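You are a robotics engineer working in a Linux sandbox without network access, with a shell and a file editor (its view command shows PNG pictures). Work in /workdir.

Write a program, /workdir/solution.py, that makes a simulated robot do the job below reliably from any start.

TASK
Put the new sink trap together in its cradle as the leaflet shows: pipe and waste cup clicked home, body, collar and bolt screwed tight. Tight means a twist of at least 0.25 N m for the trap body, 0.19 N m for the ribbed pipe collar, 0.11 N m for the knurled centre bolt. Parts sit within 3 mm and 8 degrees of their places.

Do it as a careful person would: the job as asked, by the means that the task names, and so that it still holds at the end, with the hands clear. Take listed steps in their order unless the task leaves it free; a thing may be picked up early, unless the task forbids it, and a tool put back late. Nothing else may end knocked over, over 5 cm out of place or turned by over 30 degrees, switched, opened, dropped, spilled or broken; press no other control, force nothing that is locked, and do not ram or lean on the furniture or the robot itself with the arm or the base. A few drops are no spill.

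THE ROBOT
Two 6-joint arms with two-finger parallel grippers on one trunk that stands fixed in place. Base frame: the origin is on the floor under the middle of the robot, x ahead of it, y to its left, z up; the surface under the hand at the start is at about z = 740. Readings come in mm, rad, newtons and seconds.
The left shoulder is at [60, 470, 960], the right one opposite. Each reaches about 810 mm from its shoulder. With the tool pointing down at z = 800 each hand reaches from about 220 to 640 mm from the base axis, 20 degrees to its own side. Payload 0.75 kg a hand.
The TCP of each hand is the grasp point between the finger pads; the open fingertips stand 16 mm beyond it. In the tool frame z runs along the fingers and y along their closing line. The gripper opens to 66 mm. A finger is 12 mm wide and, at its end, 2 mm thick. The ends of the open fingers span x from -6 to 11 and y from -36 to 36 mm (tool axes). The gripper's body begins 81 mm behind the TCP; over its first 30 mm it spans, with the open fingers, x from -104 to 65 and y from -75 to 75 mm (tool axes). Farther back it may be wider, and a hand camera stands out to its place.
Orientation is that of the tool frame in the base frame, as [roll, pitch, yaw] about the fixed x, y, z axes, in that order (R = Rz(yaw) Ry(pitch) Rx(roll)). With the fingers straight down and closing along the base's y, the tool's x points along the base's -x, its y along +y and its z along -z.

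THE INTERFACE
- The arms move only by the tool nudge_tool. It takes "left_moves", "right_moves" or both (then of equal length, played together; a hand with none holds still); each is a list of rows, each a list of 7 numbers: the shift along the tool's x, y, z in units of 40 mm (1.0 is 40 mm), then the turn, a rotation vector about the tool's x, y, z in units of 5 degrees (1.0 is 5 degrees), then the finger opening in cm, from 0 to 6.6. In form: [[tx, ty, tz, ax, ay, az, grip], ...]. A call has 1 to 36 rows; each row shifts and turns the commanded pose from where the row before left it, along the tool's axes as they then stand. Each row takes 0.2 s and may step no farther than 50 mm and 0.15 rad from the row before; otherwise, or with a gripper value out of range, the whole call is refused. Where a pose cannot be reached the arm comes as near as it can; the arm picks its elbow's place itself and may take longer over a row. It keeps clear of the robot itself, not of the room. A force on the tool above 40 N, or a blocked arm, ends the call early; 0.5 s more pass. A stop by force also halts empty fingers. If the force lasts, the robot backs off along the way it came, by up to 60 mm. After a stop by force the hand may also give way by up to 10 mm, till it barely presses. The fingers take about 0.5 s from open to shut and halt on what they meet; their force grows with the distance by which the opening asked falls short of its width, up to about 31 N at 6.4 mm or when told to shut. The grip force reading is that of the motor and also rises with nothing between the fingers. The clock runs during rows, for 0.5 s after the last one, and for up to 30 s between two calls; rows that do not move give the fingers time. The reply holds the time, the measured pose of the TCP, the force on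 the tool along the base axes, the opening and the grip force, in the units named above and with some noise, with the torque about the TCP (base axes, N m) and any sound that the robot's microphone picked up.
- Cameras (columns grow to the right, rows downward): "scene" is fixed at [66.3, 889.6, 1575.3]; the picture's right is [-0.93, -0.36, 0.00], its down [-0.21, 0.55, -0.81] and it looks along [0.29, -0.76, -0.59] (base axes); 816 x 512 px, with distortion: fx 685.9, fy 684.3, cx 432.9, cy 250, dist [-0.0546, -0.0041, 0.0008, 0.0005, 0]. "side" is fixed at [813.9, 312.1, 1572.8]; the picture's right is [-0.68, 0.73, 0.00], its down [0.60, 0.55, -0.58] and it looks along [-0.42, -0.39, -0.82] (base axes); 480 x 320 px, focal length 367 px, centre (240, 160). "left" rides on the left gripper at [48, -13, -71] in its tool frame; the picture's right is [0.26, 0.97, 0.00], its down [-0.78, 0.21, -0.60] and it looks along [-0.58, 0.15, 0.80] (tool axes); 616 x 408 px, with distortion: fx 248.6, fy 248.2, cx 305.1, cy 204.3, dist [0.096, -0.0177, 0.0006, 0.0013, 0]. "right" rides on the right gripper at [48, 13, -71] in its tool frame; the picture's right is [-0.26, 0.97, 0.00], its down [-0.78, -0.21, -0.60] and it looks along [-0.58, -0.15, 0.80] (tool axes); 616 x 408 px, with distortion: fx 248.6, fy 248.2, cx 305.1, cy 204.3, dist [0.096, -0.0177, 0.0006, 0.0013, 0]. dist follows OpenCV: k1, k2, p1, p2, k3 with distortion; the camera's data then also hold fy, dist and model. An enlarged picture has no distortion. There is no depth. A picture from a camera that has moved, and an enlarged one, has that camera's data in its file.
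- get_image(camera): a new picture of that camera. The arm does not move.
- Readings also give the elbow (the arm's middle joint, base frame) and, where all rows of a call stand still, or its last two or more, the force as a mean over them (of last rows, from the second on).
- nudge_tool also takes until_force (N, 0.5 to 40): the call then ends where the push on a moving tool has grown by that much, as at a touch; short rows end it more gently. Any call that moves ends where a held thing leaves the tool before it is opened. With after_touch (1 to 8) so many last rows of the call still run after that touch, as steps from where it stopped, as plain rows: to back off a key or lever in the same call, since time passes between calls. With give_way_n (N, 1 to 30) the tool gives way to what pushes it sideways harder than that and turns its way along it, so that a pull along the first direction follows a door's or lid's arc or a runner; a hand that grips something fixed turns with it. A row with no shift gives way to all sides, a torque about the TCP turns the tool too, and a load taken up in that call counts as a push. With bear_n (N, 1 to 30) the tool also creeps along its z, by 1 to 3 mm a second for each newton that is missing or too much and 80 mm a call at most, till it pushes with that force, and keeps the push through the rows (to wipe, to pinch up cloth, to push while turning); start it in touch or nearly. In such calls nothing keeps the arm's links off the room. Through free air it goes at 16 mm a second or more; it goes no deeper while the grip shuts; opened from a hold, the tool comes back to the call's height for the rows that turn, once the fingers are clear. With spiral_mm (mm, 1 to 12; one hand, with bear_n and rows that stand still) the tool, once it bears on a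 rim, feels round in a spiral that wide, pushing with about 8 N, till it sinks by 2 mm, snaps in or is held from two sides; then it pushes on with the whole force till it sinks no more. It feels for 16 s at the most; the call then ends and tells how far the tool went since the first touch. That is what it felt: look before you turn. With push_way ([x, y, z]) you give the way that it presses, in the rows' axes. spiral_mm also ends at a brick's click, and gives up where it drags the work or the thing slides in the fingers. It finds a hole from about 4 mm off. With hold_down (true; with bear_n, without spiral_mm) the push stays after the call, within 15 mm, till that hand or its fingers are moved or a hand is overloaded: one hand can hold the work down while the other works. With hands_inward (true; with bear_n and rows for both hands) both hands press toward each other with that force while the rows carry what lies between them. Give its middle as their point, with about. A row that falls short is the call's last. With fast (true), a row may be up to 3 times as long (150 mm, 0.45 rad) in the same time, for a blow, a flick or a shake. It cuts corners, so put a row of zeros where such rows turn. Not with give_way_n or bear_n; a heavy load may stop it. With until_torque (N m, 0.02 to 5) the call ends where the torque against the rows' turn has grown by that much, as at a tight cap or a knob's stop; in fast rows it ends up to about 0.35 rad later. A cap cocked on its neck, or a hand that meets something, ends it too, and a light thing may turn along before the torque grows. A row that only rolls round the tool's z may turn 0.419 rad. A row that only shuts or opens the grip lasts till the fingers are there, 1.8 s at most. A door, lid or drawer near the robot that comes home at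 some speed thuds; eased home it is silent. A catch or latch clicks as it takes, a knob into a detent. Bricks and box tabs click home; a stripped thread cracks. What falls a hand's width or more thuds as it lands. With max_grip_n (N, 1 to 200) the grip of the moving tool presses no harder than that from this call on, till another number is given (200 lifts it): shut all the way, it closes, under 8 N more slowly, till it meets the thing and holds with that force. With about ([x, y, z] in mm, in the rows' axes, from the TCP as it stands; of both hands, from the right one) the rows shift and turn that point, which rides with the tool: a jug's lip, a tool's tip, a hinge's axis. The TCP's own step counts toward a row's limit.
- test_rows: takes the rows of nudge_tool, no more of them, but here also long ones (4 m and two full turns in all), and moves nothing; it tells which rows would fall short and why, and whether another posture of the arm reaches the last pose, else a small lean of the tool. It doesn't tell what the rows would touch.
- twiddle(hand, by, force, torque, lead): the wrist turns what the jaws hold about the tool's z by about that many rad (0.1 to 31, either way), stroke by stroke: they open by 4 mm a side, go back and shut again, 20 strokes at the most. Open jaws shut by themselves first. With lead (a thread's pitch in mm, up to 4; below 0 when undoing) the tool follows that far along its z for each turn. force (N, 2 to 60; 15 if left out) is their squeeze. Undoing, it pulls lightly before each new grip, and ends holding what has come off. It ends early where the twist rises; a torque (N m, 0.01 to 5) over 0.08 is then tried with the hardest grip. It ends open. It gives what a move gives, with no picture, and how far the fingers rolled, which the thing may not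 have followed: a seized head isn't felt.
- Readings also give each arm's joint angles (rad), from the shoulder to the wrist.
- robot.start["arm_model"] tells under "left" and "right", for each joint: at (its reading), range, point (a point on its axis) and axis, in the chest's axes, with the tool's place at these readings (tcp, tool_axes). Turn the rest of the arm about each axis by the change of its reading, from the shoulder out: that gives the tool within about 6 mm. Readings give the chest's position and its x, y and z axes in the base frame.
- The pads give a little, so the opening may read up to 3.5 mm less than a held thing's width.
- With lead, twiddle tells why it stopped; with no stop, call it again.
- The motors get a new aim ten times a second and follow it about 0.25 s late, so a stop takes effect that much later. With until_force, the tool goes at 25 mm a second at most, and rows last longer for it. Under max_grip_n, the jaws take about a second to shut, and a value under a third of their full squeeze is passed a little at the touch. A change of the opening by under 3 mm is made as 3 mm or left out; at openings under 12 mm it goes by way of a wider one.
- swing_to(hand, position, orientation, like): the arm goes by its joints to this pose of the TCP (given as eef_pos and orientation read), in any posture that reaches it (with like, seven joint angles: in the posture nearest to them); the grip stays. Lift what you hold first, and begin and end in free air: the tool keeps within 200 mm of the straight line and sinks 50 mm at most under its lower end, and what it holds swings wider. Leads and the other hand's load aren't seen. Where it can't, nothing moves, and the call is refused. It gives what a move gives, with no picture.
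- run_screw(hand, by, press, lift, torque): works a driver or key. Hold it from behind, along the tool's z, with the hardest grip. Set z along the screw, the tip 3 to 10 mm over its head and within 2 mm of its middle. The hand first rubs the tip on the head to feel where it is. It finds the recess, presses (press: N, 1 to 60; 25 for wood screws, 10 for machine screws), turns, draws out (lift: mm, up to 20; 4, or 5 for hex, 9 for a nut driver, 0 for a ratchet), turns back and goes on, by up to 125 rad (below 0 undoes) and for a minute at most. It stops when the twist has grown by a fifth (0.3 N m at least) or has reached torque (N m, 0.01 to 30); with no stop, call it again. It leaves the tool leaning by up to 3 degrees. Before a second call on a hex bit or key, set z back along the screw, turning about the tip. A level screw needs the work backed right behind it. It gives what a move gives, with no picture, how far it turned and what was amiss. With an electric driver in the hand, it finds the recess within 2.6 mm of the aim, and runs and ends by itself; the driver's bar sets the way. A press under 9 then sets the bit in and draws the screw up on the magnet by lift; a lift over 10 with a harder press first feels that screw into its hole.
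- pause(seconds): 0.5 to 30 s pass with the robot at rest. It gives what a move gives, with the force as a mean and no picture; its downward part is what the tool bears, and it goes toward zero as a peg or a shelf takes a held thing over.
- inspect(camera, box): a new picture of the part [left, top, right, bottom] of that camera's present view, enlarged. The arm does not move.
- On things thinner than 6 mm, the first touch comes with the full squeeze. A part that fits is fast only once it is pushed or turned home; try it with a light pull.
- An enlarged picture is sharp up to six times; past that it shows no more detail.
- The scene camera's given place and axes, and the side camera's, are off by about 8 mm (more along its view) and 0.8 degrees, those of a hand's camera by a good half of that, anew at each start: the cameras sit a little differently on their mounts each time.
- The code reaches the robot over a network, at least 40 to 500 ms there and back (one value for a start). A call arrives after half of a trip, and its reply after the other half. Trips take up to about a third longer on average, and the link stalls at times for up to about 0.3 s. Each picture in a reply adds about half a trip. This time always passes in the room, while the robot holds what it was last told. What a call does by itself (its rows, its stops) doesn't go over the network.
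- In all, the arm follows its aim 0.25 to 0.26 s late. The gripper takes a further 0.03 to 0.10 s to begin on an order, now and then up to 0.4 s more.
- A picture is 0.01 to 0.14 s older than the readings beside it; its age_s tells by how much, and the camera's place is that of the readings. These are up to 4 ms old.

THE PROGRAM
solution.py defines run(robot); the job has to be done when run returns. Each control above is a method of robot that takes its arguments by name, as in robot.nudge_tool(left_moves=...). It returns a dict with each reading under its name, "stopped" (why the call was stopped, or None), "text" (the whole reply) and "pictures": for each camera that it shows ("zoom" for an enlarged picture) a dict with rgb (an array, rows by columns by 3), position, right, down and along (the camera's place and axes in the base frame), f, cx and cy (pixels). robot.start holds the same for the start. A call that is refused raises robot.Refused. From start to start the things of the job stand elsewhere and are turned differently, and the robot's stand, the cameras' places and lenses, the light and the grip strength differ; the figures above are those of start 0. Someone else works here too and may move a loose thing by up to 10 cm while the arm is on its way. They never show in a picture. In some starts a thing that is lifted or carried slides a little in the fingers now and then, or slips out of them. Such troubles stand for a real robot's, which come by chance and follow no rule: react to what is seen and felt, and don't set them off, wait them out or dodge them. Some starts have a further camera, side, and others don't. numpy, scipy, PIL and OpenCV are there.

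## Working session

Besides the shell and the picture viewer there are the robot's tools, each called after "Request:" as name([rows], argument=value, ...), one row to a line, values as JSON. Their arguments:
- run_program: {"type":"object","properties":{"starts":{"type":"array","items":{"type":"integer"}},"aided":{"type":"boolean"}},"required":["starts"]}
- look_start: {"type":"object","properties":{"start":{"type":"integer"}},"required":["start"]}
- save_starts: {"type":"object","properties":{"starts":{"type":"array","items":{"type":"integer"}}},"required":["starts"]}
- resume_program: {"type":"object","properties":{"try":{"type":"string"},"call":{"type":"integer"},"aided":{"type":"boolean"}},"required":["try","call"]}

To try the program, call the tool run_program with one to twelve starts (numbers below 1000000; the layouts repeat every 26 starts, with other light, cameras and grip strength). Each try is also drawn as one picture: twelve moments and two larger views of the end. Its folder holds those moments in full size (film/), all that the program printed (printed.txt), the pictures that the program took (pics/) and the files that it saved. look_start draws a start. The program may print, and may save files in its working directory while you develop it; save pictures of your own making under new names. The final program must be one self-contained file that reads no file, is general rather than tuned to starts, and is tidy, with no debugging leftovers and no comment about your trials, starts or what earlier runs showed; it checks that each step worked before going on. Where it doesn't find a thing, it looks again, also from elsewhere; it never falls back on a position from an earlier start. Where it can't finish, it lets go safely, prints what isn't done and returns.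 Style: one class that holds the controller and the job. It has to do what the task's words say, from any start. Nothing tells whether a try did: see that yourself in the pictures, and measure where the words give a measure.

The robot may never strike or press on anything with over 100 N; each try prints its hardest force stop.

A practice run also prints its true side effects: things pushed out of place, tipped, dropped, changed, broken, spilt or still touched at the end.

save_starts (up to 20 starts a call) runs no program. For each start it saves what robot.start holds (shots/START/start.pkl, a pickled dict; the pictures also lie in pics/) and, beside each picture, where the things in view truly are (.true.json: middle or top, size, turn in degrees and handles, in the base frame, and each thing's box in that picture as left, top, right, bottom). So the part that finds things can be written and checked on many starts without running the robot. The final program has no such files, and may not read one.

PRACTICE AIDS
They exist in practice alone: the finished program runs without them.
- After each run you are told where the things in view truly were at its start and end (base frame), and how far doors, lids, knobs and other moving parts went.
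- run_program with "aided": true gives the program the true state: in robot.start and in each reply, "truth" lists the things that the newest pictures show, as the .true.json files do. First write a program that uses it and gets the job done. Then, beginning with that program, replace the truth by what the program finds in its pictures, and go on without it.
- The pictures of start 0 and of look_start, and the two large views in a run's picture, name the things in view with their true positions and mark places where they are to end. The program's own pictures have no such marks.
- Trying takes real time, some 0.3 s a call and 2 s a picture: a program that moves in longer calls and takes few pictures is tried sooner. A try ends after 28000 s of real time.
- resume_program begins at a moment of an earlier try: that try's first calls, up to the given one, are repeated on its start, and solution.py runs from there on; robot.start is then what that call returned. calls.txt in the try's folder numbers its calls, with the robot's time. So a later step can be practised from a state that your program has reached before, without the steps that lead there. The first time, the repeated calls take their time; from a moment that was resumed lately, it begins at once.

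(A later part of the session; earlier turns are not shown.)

```bash
cd /workdir; cat src/f_control.py src/g_job.py
```

```text
# ---------------------------------------------------------------- the controller and the job

class Setback(Exception):
    """A step didn't go as it should."""


class TrapFitter:
    """Puts the trap together. One Kalman filter holds where the parts and cameras are and how each arm's true pose
    differs from its readings; every picture feeds it. The board's pose is the fixed point that the rest refers to."""

    def __init__(self, robot):
        self.robot, self.reply = robot, robot.start
        self.cameras = [name for name in robot.start['pictures'] if name not in HANDS]
        self.first_views = {name: make_view(picture) for name, picture in robot.start['pictures'].items()}
        self.arms = {hand: Record(q=None, aim=None, sides=np.zeros(6), offsets=np.zeros(6), opening=OPEN, gap=OPEN,
                                  held=None) for hand in HANDS}
        names = [(hand, piece) for hand in HANDS for piece in ('base', 'joints', 'tip')] + self.cameras + list(SHAPES)
        self.slots = {name: slice(6 * i, 6 * i + 6) for i, name in enumerate(names)}
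        self.doubt = np.zeros((6 * len(names), 6 * len(names)))
        self.frames, self.board = {}, None
        self.take_in(robot.start)
        for hand, arm in self.arms.items():
            arm.aim = arm.q + slack(arm.q, 0)
            arm.given_mount = inverse(self.read_pose(hand)) @ self.first_views[hand].given
            arm.mount = self.true_mount(self.first_views[hand], arm)
            self.assume((hand, 'base'), SHOULDERS[hand], freedom((13, 13, 4), 0.6, 0.5))
            self.assume((hand, 'joints'), np.eye(4), np.diag((1, 0.7, 0.7, 2.6, 2.2, 2.6)) * DEG)
            self.assume((hand, 'tip'), np.eye(4), freedom(0.7, 0.5, 0.3))
        for camera in self.cameras:
            self.assume(camera, self.first_views[camera].given, freedom((14, 14, 18), 1.0, 1.0))
        for camera, view in self.first_views.items():
            self.label(view, camera)

    # -------- readings

    def read_pose(self, hand):
        axes = Rotation.from_euler('xyz', self.reply[hand + '_orientation']).as_matrix()
        return pose(self.reply[hand + '_eef_pos'], axes)

    def take_in(self, reply):
        """Keep a reply's readings. The joint angles are coarse, so the tool's pose sharpens them."""
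        self.reply = reply
        for hand, arm in self.arms.items():
            q = np.delete(reply[hand + '_joint angles'], 2) * JOINT_SIGNS[hand]
            tool = SHOULDERS[hand] @ links(q)[6]
            weight = np.repeat((1 / 0.1, 1 / 0.0015), 3)
            slopes = self.joint_leverage(SHOULDERS[hand], q, tool[:3, 3]) * weight[:, None]
            miss = difference(tool, self.read_pose(hand)) * weight
            q = q + np.linalg.solve(slopes.T @ slopes + np.eye(6) / 0.001 ** 2, slopes.T @ miss)
            if arm.q is not None:
                tip = self.slots[hand, 'tip']
                self.doubt[tip, tip] += freedom(0.3, 0.06, 0.06) ** 2 * min(1, norm(q - arm.q) / 0.5)
            arm.q, arm.gap = q, reply[hand + '_finger_gap']

    # -------- what is known of the arms and the things

    @staticmethod
    def true_mount(view, arm):
        """Where a hand's camera truly sits, from how it sees the open fingers."""
        view.pose = arm.given_mount
        found = fit(fingers(arm.gap), np.eye(4), [view], freedom(4.5, 0.35, 0.35))
        return inverse(found.pose) @ arm.given_mount

    @staticmethod
    def joint_leverage(base, q, about):
        return np.array([leverage(base @ frame, about)[:, 3:] @ axis for frame, (_, axis) in zip(links(q), JOINTS)]).T

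    def assume(self, name, frame, loose):
        """Start afresh on something's pose, with so much freedom along its own axes."""
        slot = self.slots[name]
        self.frames[name] = frame
        self.doubt[slot], self.doubt[:, slot] = 0, 0
        self.doubt[slot, slot] = loose @ loose.T

    def tool(self, hand, q=None):
        """The tool's true pose, now or at other joint readings."""
        arm = self.arms[hand]
        return self.frames[hand, 'base'] @ links((arm.q if q is None else q) + arm.offsets)[6] @ self.frames[hand, 'tip']

    def posture(self, hand, tools):
        """The joint readings at which the tool truly has these poses."""
        from_shoulder = inverse(self.frames[hand, 'base']) @ tools @ inverse(self.frames[hand, 'tip'])
        return postures(from_shoulder) - self.arms[hand].offsets

    def holder(self, name):
        return next((hand for hand, arm in self.arms.items() if arm.held == name), None)

    def where(self, name):
        hand = self.holder(name)
        return self.tool(hand) @ self.frames[name] if hand else self.frames[name]

    def known_parts(self):
        return [name for name in SHAPES if name in self.frames]

    def arm_slopes(self, hand, q, about):
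        """How a point fixed to the hand depends on the filter's unknowns."""
        slopes, base = np.zeros((6, len(self.doubt))), self.frames[hand, 'base']
        slopes[:, self.slots[hand, 'base']] = leverage(base, about)
        slopes[:, self.slots[hand, 'joints']] = self.joint_leverage(base, q + self.arms[hand].offsets, about)
        slopes[:, self.slots[hand, 'tip']] = leverage(self.tool(hand, q), about)
        return slopes

    def slopes(self, name, view, about):
        """How a thing's pose as a view sees it depends on the filter's unknowns. The board has no name."""
        slopes = np.zeros((6, len(self.doubt)))
        if view.camera in HANDS:
            slopes -= self.arm_slopes(view.camera, view.q[view.camera], about)
        else:
            slopes[:, self.slots[view.camera]] -= leverage(self.frames[view.camera], about)
        if name:
            slopes[:, self.slots[name]] += leverage(self.seen_at(name, view), about)
            hand = self.holder(name)
            if hand:
                slopes += self.arm_slopes(hand, view.q[hand], about)
        return slopes

    def seen_at(self, name, view):
        hand = self.holder(name)
        return self.tool(hand, view.q[hand]) @ self.frames[name] if hand else self.frames[name]

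    def amend(self, change):
        for name, slot in self.slots.items():
            if name[1:] == ('joints',):
                self.arms[name[0]].offsets += change[slot]
            elif name in self.frames:
                self.frames[name] = self.frames[name] @ pose(change[slot][:3], turn(change[slot][3:]))

    # -------- looking

    def label(self, view, camera):
        """Note with a view how the arms stood when it was taken."""
        view.camera = camera
        view.q = {hand: arm.q for hand, arm in self.arms.items()}
        view.gaps = {hand: arm.gap for hand, arm in self.arms.items()}
        if camera in HANDS:
            tool = inverse(SHOULDERS[camera]) @ view.given @ inverse(self.arms[camera].given_mount)
            view.q[camera] = postures(tool)
        return self.orient(view)

    def orient(self, view):
        """Give a view its camera's pose as best known now."""
        camera = view.camera
        view.pose = self.tool(camera, view.q[camera]) @ self.arms[camera].mount if camera in HANDS else self.frames[camera]
        return view

    def look(self, camera, points=None, border=10):
        """A new picture; with points, enlarged to what lies within a border (mm) round them."""
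        whole = Record(**vars(self.first_views[camera]))
        whole.q = {hand: arm.q for hand, arm in self.arms.items()}
        self.orient(whole)
        if points is not None and in_picture(whole, points).any():
            pixels = project(whole, points[(points - whole.pose[:3, 3]) @ whole.pose[:3, 2] > 10])
            margin = border / pixel_size(whole, points.mean(0))
            low, high = np.maximum(pixels.min(0) - margin, 0), np.minimum(pixels.max(0) + margin, whole.size)
            half = whole.size * np.clip(((high - low) / whole.size).max(), 1 / 6, 1) / 2
            middle = np.clip((low + high) / 2, half, whole.size - half)
            if half[0] < 0.42 * whole.size[0]:
                box = [int(value) for value in (*(middle - half), *(middle + half))]
                return self.label(make_view(self.robot.inspect(camera=camera, box=box)['pictures']['zoom']), camera)
        return self.label(make_view(self.robot.get_image(camera=camera)['pictures'][camera]), camera)

    def arm_solids(self, view):
        """The robot, as far as it can hide things in a view."""
        solids = []
        for hand, arm in self.arms.items():
            pieces = hand_solids(hand, view.gaps[hand])
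            solids += placed(pieces[:2] if hand == view.camera else pieces, self.tool(hand, view.q[hand]))
            frames = [self.frames[hand, 'base'] @ frame for frame in links(view.q[hand] + arm.offsets)]
            solids += placed([block((-35, -35, -30), (70, 35, 340), BLACK)], frames[1])
            solids += placed([block((-35, -35, -30), (35, 35, 320), BLACK)], frames[2])
        return solids

    def in_the_way(self, view, but=()):
        solids = self.arm_solids(view) + placed(FITTINGS, self.board)
        for name in self.known_parts():
            if name not in but:
                solids += placed(SHAPES[name], self.seen_at(name, view))
        return solids

    def measure(self, view, name, solids, at, about, others, least):
        """Fit solids to a view within what the filter allows, and take the result in if it is good enough."""
        slopes = self.slopes(name, view, about)
        sight = about - view.pose[:3, 3]
        depth = np.r_[0.003 * sight, 0, 0, 0]
        floor = freedom(0.06 + 0.3 * pixel_size(view, about), *[0.25 if name else 0.06] * 2) ** 2 + np.outer(depth, depth)
        prior = slopes @ self.doubt @ slopes.T + floor
        found = fit(solids, at, [view], np.linalg.cholesky(prior), carry(inverse(at), about), others)
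        found.good = found.score > least and found.count > 25 and found.strain < 40
        if found.good:
            gain = self.doubt @ slopes.T @ np.linalg.inv(prior)
            self.amend(gain @ found.change)
            self.doubt -= gain @ (prior - found.spread) @ gain.T
            self.doubt = (self.doubt + self.doubt.T) / 2
            self.orient(view)
        return found

    def see(self, view, name, least=0.45):
        """Check and sharpen a part's pose in a view."""
        at = self.seen_at(name, self.orient(view))
        return self.measure(view, name, SHAPES[name], at, carry(at, SHAPES[name][0].middle),
                            self.in_the_way(view, [name]), least)

    def see_board(self, view, names=(), least=0.45):
        """Sharpen a camera's pose by the board, and by parts that are taken to be just where they are believed."""
        solids = placed(BOARD, self.board)
        for name in names:
            solids += placed(SHAPES[name], self.frames[name])
        others = self.in_the_way(self.orient(view), names)
        points = outline(solids, view, 8, others).points
        about = np.median(points, 0) if len(points) else self.board[:3, 3]
        return self.measure(view, None, solids, np.eye(4), about, others, least)

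    # -------- moving

    def play(self, hand, aims, **options):
        """Send the motors through these aims. True if nothing stopped them."""
        arm = self.arms[hand]
        stations = [links(arm.aim)[6]]
        for goal in links(aims)[6]:
            change = difference(stations[-1], goal)
            count = int(max(norm(change[:3]) / 45, norm(change[3:]) / 0.14)) + 1
            stations += [moved(stations[-1], change * k / count, stations[-1][:3, 3]) for k in range(1, count + 1)]
        steps = inverse(np.array(stations[:-1])) @ np.array(stations[1:])
        rows = [[*(step[:3, 3] / 40), *(turn_vector(step) / (5 * DEG)), arm.opening / 10] for step in steps]
        for chunk in np.array_split(np.array(rows), -(-len(rows) // 36)):
            self.take_in(self.robot.nudge_tool(**{hand + '_moves': chunk.tolist()}, **options))
            if self.reply['stopped']:
                arm.aim, arm.sides = arm.q + slack(arm.q, 0), np.zeros(6)
                return False
        arm.aim = aims[-1]
        return True

    def follow(self, hand, path, rest=1, relax=False, **options):
        """Lead the joints through free air along a path, with their sag and friction made up for. Relaxed, they
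        then stay where they are; otherwise they go on precisely, but creep."""
        arm = self.arms[hand]
        path = np.concatenate([path] + [path[-1:]] * (rest + 2 * relax))
        sides = []
        for step in np.diff(path, axis=0, prepend=[arm.q]):
            arm.sides = np.clip(arm.sides + step / 0.0005, -1, 1)
            sides.append(arm.sides)
        if relax:
            arm.sides = sides[-1] = np.zeros(6)
        if not self.play(hand, path + slack(path, np.array(sides)), **options):
            return False
        arm.aim = arm.q + slack(arm.q, arm.sides)
        return np.abs(arm.q - path[-1]).max() < 0.1

    def glide(self, hand, goal, step=10.0, **options):
        """Go straight to a pose, by so many mm a row."""
        path = self.posture(hand, straight(self.tool(hand), goal, step))
        if leeway(path).min() < -0.12:
            raise Setback('a pose is out of reach')
        return self.follow(hand, path, **options)

    def settle(self, hand, goal, within=1.0, tries=4):
        """Close in on a pose till the tool is there within so many mm."""
        for _ in range(tries):
            miss = difference(self.tool(hand), goal)
            if norm(miss[:2]) < within and abs(miss[2]) < 1.5 * within and norm(miss[3:]) < 1.5 * DEG:
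                return True
            self.glide(hand, goal, rest=2)
        return False

    def set_fingers(self, hand, opening, force=200):
        arm = self.arms[hand]
        arm.opening = float(np.clip(opening, 0, OPEN))
        self.play(hand, arm.aim[None], max_grip_n=force)

    # -------- keeping clear

    def obstacles(self, but=()):
        solids = placed(BOARD + FITTINGS + SURROUNDINGS, self.board)
        for name in self.known_parts():
            if name not in but and not self.holder(name):
                solids += placed(SHAPES[name], self.frames[name])
        return solids

    def arm_balls(self, hand, q, gap=None, load=True):
        """Balls that cover the hand, what it holds and the forearm, at each of some postures."""
        arm = self.arms[hand]
        balls = hand_balls(hand, arm.gap if gap is None else gap)
        if arm.held and load:
            points = carry(self.frames[arm.held], outer_points(SHAPES[arm.held]))
            balls = np.r_[balls, np.c_[points, np.ones(len(points))]]
        forearm = self.frames[hand, 'base'] @ links(q + arm.offsets)[2]
        return np.concatenate([balls_at(self.tool(hand, q), balls),
                               balls_at(forearm, np.array([(0, 0, z, 36) for z in range(0, 300, 55)]))], -2)

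    def room(self, hand, q):
        """The least distance between the arm and anything else, the other arm included, at each of some postures."""
        balls = self.arm_balls(hand, q)
        other = self.arm_balls(OTHER[hand], self.arms[OTHER[hand]].q)
        large, other = balls[:, balls[0, :, 3] > 3, None], other[other[:, 3] > 3]
        apart = norm(large[..., :3] - other[:, :3]) - large[..., 3] - other[:, 3] - 25
        return np.minimum(clearance(balls, self.obstacles()).min(-1), apart.min((-1, -2)))

    def awkwardness(self, hand, tools, gap, solids):
        """What speaks against each of some poses of the tool; infinite where it is out of reach or hits a solid."""
        q = self.posture(hand, tools)
        costs = np.full(q.shape[:-1], np.inf)
        within = leeway(q) > 0
        if within.any():
            q = q[within]
            gaps = clearance(self.arm_balls(hand, q, gap, load=False), solids, 16.0)
            strain = np.maximum(0.45 - np.minimum(q - LOWEST, HIGHEST - q), 0)
            costs[within] = np.where(gaps.min(1) > 1.5, 0, np.inf) + 0.4 * np.exp(-gaps / 3).sum(1) \
                + 8 * (strain ** 2).sum(1) + 0.04 * q[:, 3] ** 2 + 0.04 * q[:, 5] ** 2
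        return costs

    def travel(self, hand, goal, **options):
        """Go to a pose by a way that keeps clear of everything."""
        arm = self.arms[hand]
        start, end = arm.q, self.posture(hand, goal)
        ends = self.room(hand, np.array([start, end]))

        def raised(q, up, back):
            tool = self.tool(hand, q)
            inward = unit((SHOULDERS[hand][:3, 3] - tool[:3, 3]) * (1, 1, 0))
            return np.clip(self.posture(hand, shifted(tool, up * Z + back * inward)), LOWEST, HIGHEST)

        def route(corners):
            path = []
            for a, b in zip(corners, corners[1:]):
                tools = links(np.linspace(a, b, 12))[6][:, :3, 3]
                count = int(max(norm(np.diff(tools, axis=0)).sum() / 26, np.abs(b - a).max() / 0.1)) + 1
                path.append(np.linspace(a, b, count + 1)[1:])
            return np.concatenate(path)

        lifts = ((0, 0), (50, 0), (100, 0), (170, 20), (250, 50), (60, 100), (160, 150), (280, 180))
        routes = sorted((route([start] + [raised(q, *lift) for q, lift in zip((start, end), pair) if any(lift)] + [end])
                         for pair in itertools.product(lifts, lifts)), key=len)
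        best, best_path = -np.inf, None
        for path in routes:
            places = self.tool(hand, np.r_[[start], path])[:, :3, 3]
            wanted = np.minimum(30, np.minimum(ends[0] + 0.15 * norm(places[1:] - places[0]),
                                               ends[1] + 0.15 * norm(places[1:] - places[-1])))
            spare = (self.room(hand, path) - wanted).min()
            if spare > best:
                best, best_path = spare, path
            if best > -1:
                break
        if best < -12:
            raise Setback('there is no free way for the arm')
        if not self.follow(hand, best_path, **options):
            raise Setback('the arm was held up on its way')

    # -------- taking parts

    @staticmethod
    def grips(name):
        """Poses of the tool that grip a part across its axis, in the part's frame, by tilt and azimuth."""
        part = PARTS[name]
        return pose(part.height * Z) @ tool_axes(AZIMUTHS, TILTS[:, None]) @ pose((-3, 0, -part.depth))

    @staticmethod
    def stand_off(tools):
        """Where the tool waits and looks before it closes in."""
        return shifted(tools, 45 * unit(Z - tools[..., :3, 2]))

    def pick_costs(self, hand, name, at):
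        solids = self.obstacles([name]) + placed(SHAPES[name], at)
        tools, gap = at @ self.grips(name), min(OPEN, PARTS[name].width + 16)
        return sum(weight * self.awkwardness(hand, poses, gap, solids)
                   for weight, poses in ((1, tools), (0.2, self.stand_off(tools)), (0.2, shifted(tools, 30 * Z))))

    def fit_costs(self, hand, name):
        solids = self.obstacles([name])
        tools, gap = self.seat(name) @ self.grips(name), min(OPEN, PARTS[name].width + 10)
        return sum(weight * self.awkwardness(hand, shifted(tools, rise * Z), gap, solids)
                   for weight, rise in ((0.7, 0), (0.7, PARTS[name].way + 10)))

    def seat(self, name):
        return pose(self.board[:3, 3] + PARTS[name].seat * Z)
```

```bash
cd /workdir; cat dev/common.py dev/lab.py solution.py dev/sheet.py
```

```text
import sys,json,glob,pickle,os,time
import numpy as np, cv2
sys.path.insert(0,'/workdir/dev')
from sheet import sheet
def load_src(g):
    text=''.join(open(f).read() for f in sorted(glob.glob('/workdir/src/*.py')))
    path='/tmp/all_src_%d.py'%os.getuid()
    if not os.path.exists(path) or open(path).read()!=text: open(path,'w').write(text)
    exec(compile(text,path,'exec'),g)
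load_src(globals())
np.set_printoptions(precision=2,suppress=True,linewidth=160)
def load(png):
    j=json.load(open(png[:-4]+'.json')); j['rgb']=cv2.imread(png)[...,::-1]; v=make_view(j); v.name=png; return v
def truth(s):
    d={}
    for f in glob.glob(f'/workdir/shots/{s}/pics/*.true.json'):
        for t in json.load(open(f))['things']: d[t['name']]=t
    return d
def draw(v,groups,others=(),scale=1,text='',spacing=4):
    im=cv2.resize(v.rgb[...,::-1].astype(np.uint8),None,fx=scale,fy=scale,interpolation=cv2.INTER_CUBIC)
    cols=[(255,0,255),(0,255,0),(0,160,255),(255,255,0),(0,0,255),(255,100,0),(0,255,255)]
    for k,s in enumerate(groups):
        e=outline(s,v,spacing,others)
        for p in e.pixels: cv2.circle(im,tuple(int(x*16) for x in (p+.5)*scale-.5),14,cols[k%7],-1,cv2.LINE_AA,4)
    if text: cv2.putText(im,text,(4,16),0,.5,(0,255,255),1)
    return im
CAMN={h:pose([48,-12.8*s,-71],Rotation.from_matrix(np.array([[.256*s,.967,0],[-.776,.205*s,-.597],[-.577,.153*s,.802]]).T).as_matrix()) for h,s in(('left',1),('right',-1))}
"""Development helpers: an aided subclass with logging."""
from common import *
from t_kin0 import NM
class Lab(TrapFitter):
    def __init__(self,robot):
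        self.n=0; self.truth={}
        super().__init__(robot)
        self.note_truth(robot.start)
    def note_truth(self,r):
        for t in r.get('truth') or []: self.truth[NM.get(t['name'],t['name'])]=t
    def seed(self,s=None):
        tr={NM.get(k,k):t for k,t in truth(s).items()} if s is not None else {}
        tr.update(self.truth)
        c=tr['teal trap board']['centre']; self.board=pose((c[0]+45,c[1],750))
        for n in SHAPES:
            t=tr[n]
            if t['tilt']>3: 
                self.assume(n,pose((*t['centre'][:2],t['centre'][2]-7)),freedom(4,12,0)); continue
            T=pose([*t['centre'][:2],759 if n in RAILS else 750],turn(Z*t['yaw']*DEG*(n=='body')))
            self.assume(n,T@pose((-14.5,0,0)) if n=='body' else T,freedom((.5,.5,.1),.1,2*(n=='body')))
        flat=[n for n in SHAPES if tr[n]['tilt']<=3]
        for c,v in self.first_views.items():
            for k in range(2):
                P=self.doubt.copy(); r=self.see_board(v,flat,.35)
                if k==0: self.doubt=P
            print('register',c,'%.2f'%r.score,r.count,'%.1f'%r.strain)
    def shot(self,view,names,text=''):
        self.orient(view); im=draw(view,[placed(SHAPES[n],self.seen_at(n,view)) for n in names],self.in_the_way(view,names),text=text,spacing=7)
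        self.n+=1; cv2.imwrite('dbg_%03d.jpg'%self.n,im)
    def state(self): return {k:v for k,v in vars(self).items() if k not in('robot',)}
    def plan(self,h,name,tilt=None):
        a,b=self.pick_costs(h,name,self.frames[name]),self.fit_costs(h,name)
        c=a.min(1)+b.min(1)+.5*(TILTS-.6)**2; i=np.argmin(c) if tilt is None else np.argmin(abs(TILTS-tilt*DEG))
        print('plan',h,name,'tilt %d'%round(TILTS[i]/DEG),'costs',a.min(1)[i].round(2),b.min(1)[i].round(2),'az',AZIMUTHS[a[i].argmin()]/DEG,AZIMUTHS[b[i].argmin()]/DEG)
        G=self.grips(name)[i]; return G[a[i].argmin()],G[b[i].argmin()]
    def pts(self,name): return carry(self.where(name),outer_points(SHAPES[name]))
    def loosen(self,name,shift,tilt,spin=0):
        s=self.slots[name]; self.doubt[s,s]+=freedom(shift,tilt,spin)**2
    def rep(self,v,name,tag='',least=.45):
        r=self.see(v,name,least); T=self.where(name)
        print('  see',name,tag,v.camera,'%.2f n%d st%.1f'%(r.score,r.count,r.strain),'at',(T[:3,3]-self.board[:3,3]).round(1),'tilt',(T[:2,2]/DEG).round(1),'yaw %.0f'%(heading(T[:3,0])/DEG) if name=='body' else '')
        return r
    def near(self,h,name,G):
        self.arms[h].opening=min(OPEN,PARTS[name].width+16)
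        self.travel(h,self.stand_off(self.frames[name]@G),rest=2)
        self.loosen(name,(1,1,.1),.1)
        v=self.look(h,self.pts(name)); self.rep(v,name,'near'); self.shot(v,[name],'near')
        T=self.frames[name]@G; self.glide(h,T,8,rest=2); self.settle(h,T,1.2)
    def hold(self,h,name,shift=1.5,tilt=3):
        self.assume(name,inverse(self.tool(h))@self.frames[name],freedom(shift,tilt,3*(name=='body'))); self.arms[h].held=name
    def drop(self,h,shift=1.5,tilt=3):
        name=self.arms[h].held; T=self.where(name); self.arms[h].held=None; self.assume(name,T,freedom(shift,tilt,3*(name=='body')))
    def say(self,h,tag=''):
        r=self.reply; extra=[l for l in r['text'].split('\n') if not l.startswith(('left_','right_','t:','chest','left joints','right joints'))]
        print('  >',tag,'t',r['t'],'gap',r[h+'_finger_gap'],'gf',r[h+'_grip_force'],'F',r[h+'_contact_force'],'Tq',r[h+'_ft_torque'],'tcp',(self.tool(h)[:3,3]-self.board[:3,3]).round(1),*extra)
    def park(self,h): self.travel(h,pose((280,400*(1 if h=='left' else -1),1030))@tool_axes(0,.1),relax=True)
    def watch(self,h,P,dist=230,elev=12):
        """put the camera of hand h where it sees P from the side"""
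        az=AZIMUTHS[:,None]; tl=np.array([30,40,50])*DEG; R=tool_axes(az,tl)
        eye=P-dist*np.stack([np.cos(az)*np.cos(elev*DEG),np.sin(az)*np.cos(elev*DEG),-np.sin(elev*DEG)+0*az],-1)
        T=shifted(R,eye-(R@self.arms[h].mount)[...,:3,3]); c=self.awkwardness(h,T,66,self.obstacles())+(wrap(az-heading(P-SHOULDERS[h][:3,3])))**2+(tl-(54-elev-16)*DEG)**2*3
        self.travel(h,T[np.unravel_index(c.argmin(),c.shape)],relax=True)
    def save(self,tag): pickle.dump(self.state(),open(f'/workdir/dev/state_{tag}.pkl','wb')); print('saved',tag,self.reply['t'])
    @classmethod
    def resume(cls,robot,tag):
        L=cls.__new__(cls); vars(L).update(pickle.load(open(f'/workdir/dev/state_{tag}.pkl','rb'))); L.robot=robot; return L
import sys; sys.path.insert(0,'/workdir/dev')
from lab import *
def run(robot):
    L=Lab(robot); L.seed(); h='left'; o='right'
    L.watch(o,L.board[:3,3]+70*Z,260,22)
    v=L.look(o); L.see_board(v,['bowl'])
    G,G2=L.plan(h,'seal'); L.near(h,'seal',G); L.say(h,'at seal')
    L.save('seal0')
    for op in (61.5,58.3,55):
        L.set_fingers(h,op); L.say(h,'op %.1f'%op); v=L.look(h,L.pts('seal')); L.rep(v,'seal'); L.shot(v,['seal'],'op %.1f'%op)
    L.set_fingers(h,66); L.set_fingers(h,0,force=1); L.say(h,'1N'); v=L.look(h,L.pts('seal'));L.shot(v,['seal'],'1N')
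    L.set_fingers(h,66); L.set_fingers(h,57.5); L.say(h,'57.5'); L.hold(h,'seal')
    L.glide(h,shifted(L.tool(h),30*Z)); v=L.look(h,L.pts('seal')); L.rep(v,'seal','lift'); L.shot(v,['seal'],'lifted')
    goal=lambda up: shifted(L.seat('seal'),up*Z)@G2@inverse(G)@inverse(L.frames['seal'])
    L.travel(h,goal(26),rest=2); L.loosen('bowl',.5,.3); L.loosen('seal',.5,1)
    v=L.look(h,np.r_[L.pts('seal'),L.pts('bowl')]); L.rep(v,'bowl'); L.rep(v,'seal'); L.shot(v,['seal','bowl'])
    v=L.look(o,np.r_[L.pts('seal'),L.pts('bowl')]); L.rep(v,'bowl'); L.rep(v,'seal'); L.shot(v,['seal','bowl'])
    L.settle(h,goal(19),.7); L.say(h); L.glide(h,goal(4),4); L.say(h,'down')
    v=L.look(o,np.r_[L.pts('seal'),L.pts('bowl')]); L.rep(v,'seal'); L.shot(v,['seal','bowl'])
    L.set_fingers(h,66); L.say(h,'open'); L.drop(h,3,3); L.glide(h,L.stand_off(L.tool(h)))
    v=L.look(o,np.r_[L.pts('seal'),L.pts('bowl')]); L.rep(v,'seal'); L.shot(v,['seal','bowl'])
    L.save('seal1')
import sys,cv2,numpy as np
def sheet(files,out,cols=3,w=616):
    ims=[cv2.imread(f) if isinstance(f,str) else f for f in files]
    ims=[cv2.resize(i,(w,int(i.shape[0]*w/i.shape[1])),interpolation=cv2.INTER_AREA) for i in ims]
    h=max(i.shape[0] for i in ims); rows=(len(ims)+cols-1)//cols
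    W=np.zeros((rows*h,cols*w,3),np.uint8)
    for k,i in enumerate(ims):
        if isinstance(files[k],str): cv2.putText(i,files[k].split('/')[-1][:-4],(4,14),0,.5,(0,255,255),1)
        W[k//cols*h:k//cols*h+i.shape[0],k%cols*w:k%cols*w+w]=i
    cv2.imwrite(out,W)
if __name__=='__main__': sheet(sys.argv[4:],sys.argv[1],int(sys.argv[2]),int(sys.argv[3]))
```

View /workdir/pics/leaflet.png

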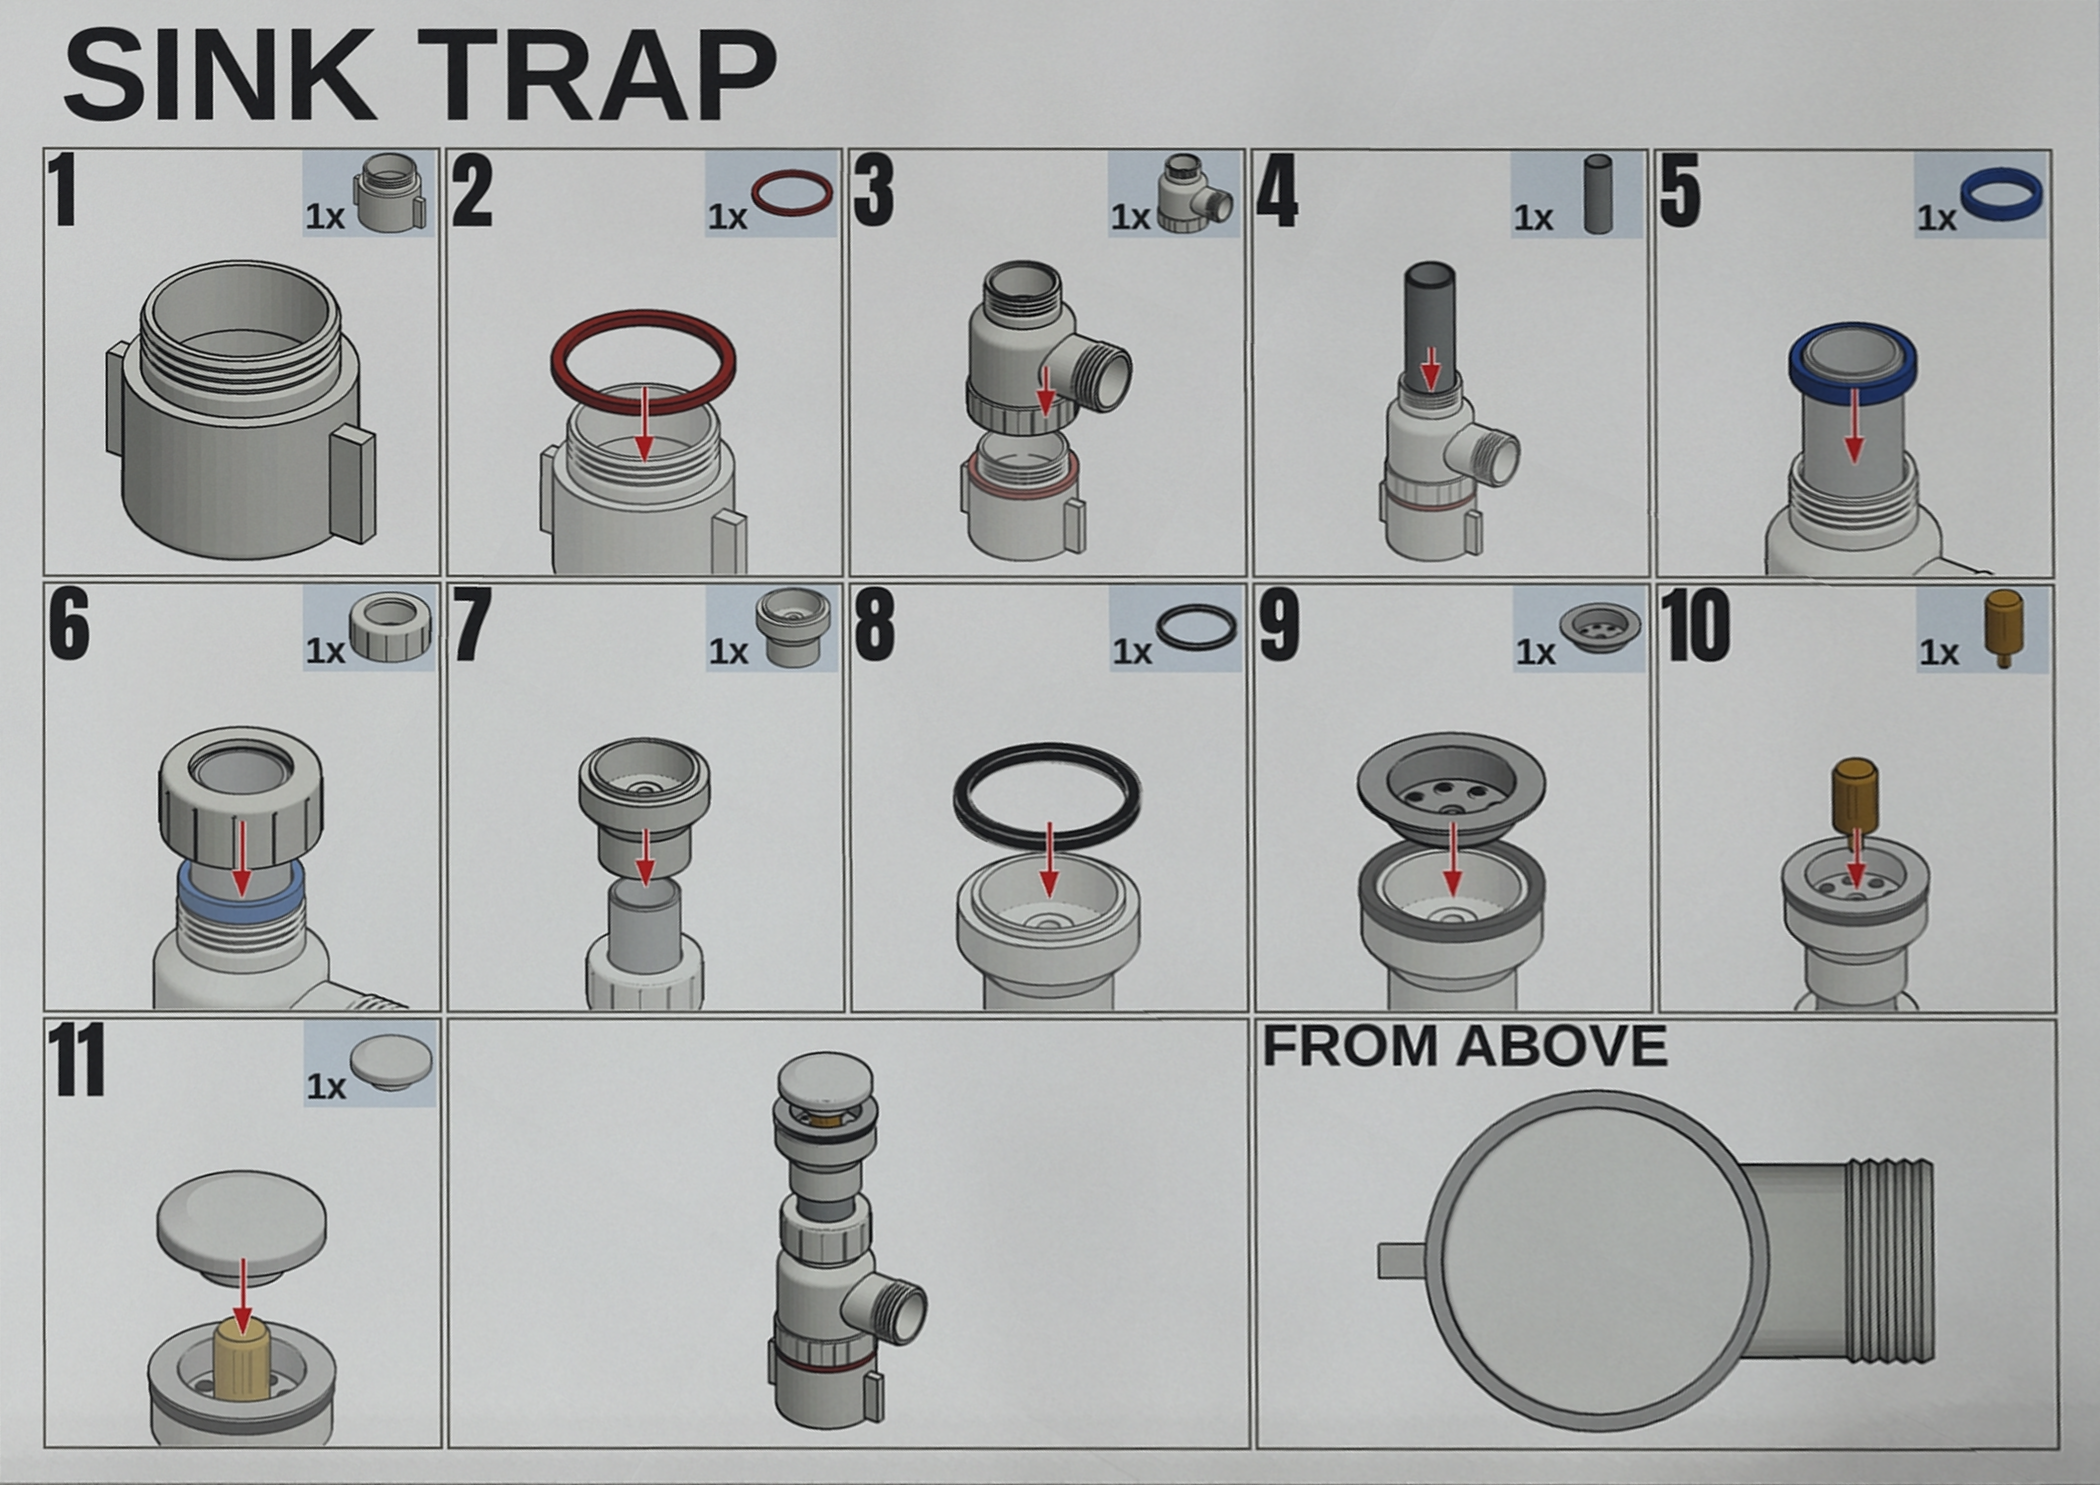

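View /workdir/start0/pics/000_scene.png

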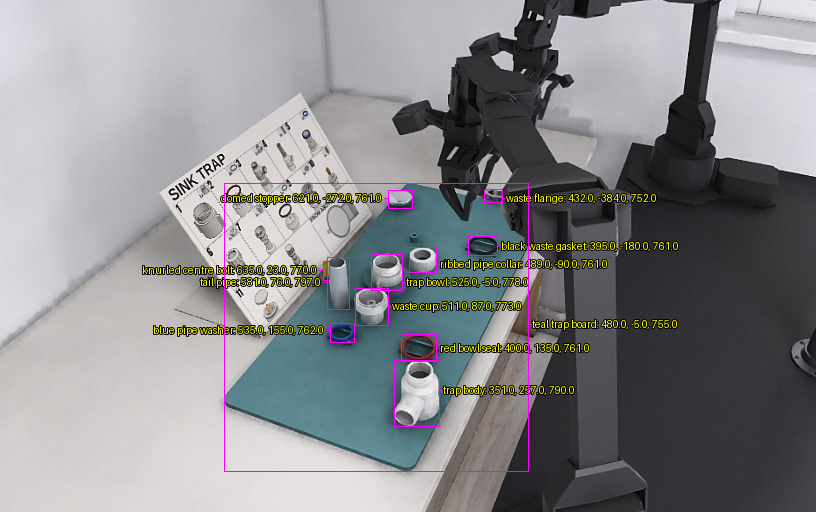

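```bash
cd /workdir; cat runs/012_start0/printed.txt; cat runs/012_start0/calls.txt | cut -c1-150; python dev/sheet.py /tmp/s.jpg 3 616 runs/012_start0/dbg_*.jpg; ls runs/012_start0 runs/012_start0/film
```

```text
register scene 0.76 1384 0.0
register right 0.70 557 0.0
register left 0.75 1147 0.0
register side 0.74 1090 0.0
plan left seal tilt 35 costs 1.35 1.21 az 7.499999999999999 315.0
  see seal near left 0.87 n241 st1.3 at [-124.9  140.3    9. ] tilt [-0.  0.] 
  > at seal t 13.7 gap 66.1 gf 0.1 F [-2.5, 3.0, 1.2] Tq [0.06, -0.02, 0.1] tcp [-127.8  139.7   21.6]
saved seal0 13.7
  > op 61.5 t 14.8 gap 62.1 gf 0.1 F [-1.5, 1.7, 1.7] Tq [0.06, 0.02, 0.03] tcp [-126.8  139.4   20.7]
  see seal  left 0.87 n241 st1.1 at [-124.8  140.4    9. ] tilt [-0.  0.] 
  > op 58.3 t 16.2 gap 58.0 gf 0.2 F [-2.7, 3.2, 1.0] Tq [-0.04, 0.01, -0.07] tcp [-126.1  138.7   20.7]
  see seal  left 0.83 n229 st58.9 at [-124.8  140.4    9. ] tilt [-0.  0.] 
  > op 55.0 t 18.0 gap 53.4 gf 1.3 F [-0.3, 1.3, 2.4] Tq [0.05, 0.0, 0.11] tcp [-125.3  138.6   21.2]
  see seal  left 0.30 n214 st2.7 at [-124.8  140.4    9. ] tilt [-0.  0.] 
  > 1N t 20.6 gap 47.8 gf 1.5 F [-0.6, 0.9, 2.3] Tq [0.04, 0.04, 0.0] tcp [-125.6  138.4   20.8]
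  > 57.5 t 22.7 gap 57.1 gf 0.2 F [-1.8, 2.4, 1.3] Tq [-0.12, 0.06, -0.06] tcp [-125.7  138.9   20.5]
  see seal lift left 0.89 n219 st7.5 at [-122.7  140.1   34.4] tilt [-0.6  0.4] 
  see bowl  left 0.82 n288 st0.6 at [-0.  -0.1 -0. ] tilt [ 0.1 -0.1] 
  see seal  left 0.02 n218 st0.1 at [-0.3 -0.9 67.5] tilt [-0.6 -0.1] 
  see bowl  right 0.73 n270 st4.0 at [-0.2 -0.5  0.1] tilt [-0.1 -0.1] 
  see seal  right 0.01 n130 st0.2 at [-0.6 -1.3 67.7] tilt [-0.6 -0.1] 
  >  t 33.5 gap 57.1 gf 0.1 F [-2.8, 3.6, 0.6] Tq [0.06, 0.07, 0.01] tcp [-2.1  2.5 73.8]
  > down t 35.1 gap 57.1 gf 0.0 F [-5.3, 4.6, 4.0] Tq [0.07, 0.1, 0.0] tcp [-2.7  3.  58. ]
  see seal  right 0.02 n45 st0.0 at [-0.6  1.1 43.2] tilt [ 0.4 -0.3] 
  > open t 36.2 gap 66.1 gf 0.0 F [-0.1, 0.5, 1.9] Tq [0.11, 0.03, -0.02] tcp [-2.7  1.9 55.1]
  see seal  right 0.05 n103 st0.1 at [-0.6 -0.  40.4] tilt [ 0.2 -0.1] 
saved seal1 38.0
1 7.9 s nudge_tool
2 8.0 s get_image
3 11.3 s nudge_tool
4 11.4 s inspect
5 13.7 s nudge_tool
6 14.8 s nudge_tool
7 14.9 s inspect
8 16.2 s nudge_tool
9 16.3 s inspect
10 18.0 s nudge_tool
11 18.1 s inspect
12 19.1 s nudge_tool
13 20.6 s nudge_tool
14 20.7 s inspect
15 21.7 s nudge_tool
16 22.7 s nudge_tool
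17 24.2 s nudge_tool
18 24.3 s inspect
19 29.5 s nudge_tool
20 29.6 s inspect
21 29.8 s inspect
22 31.1 s nudge_tool
23 32.3 s nudge_tool
24 33.5 s nudge_tool
25 35.1 s nudge_tool
26 35.1 s inspect
27 36.2 s nudge_tool
28 38.0 s nudge_tool
29 38.1 s inspect
runs/012_start0:
calls.txt
dbg_001.jpg
dbg_002.jpg
dbg_003.jpg
dbg_004.jpg
dbg_005.jpg
dbg_006.jpg
dbg_007.jpg
dbg_008.jpg
dbg_009.jpg
dbg_010.jpg
film
film.png
pics
printed.txt
solution.py

runs/012_start0/film:
00_0s.png
01_8s.png
02_8s.png
03_14s.png
04_19s.png
05_19s.png
06_24s.png
07_24s.png
08_29s.png
09_35s.png
10_35s.png
11_38s.png
```

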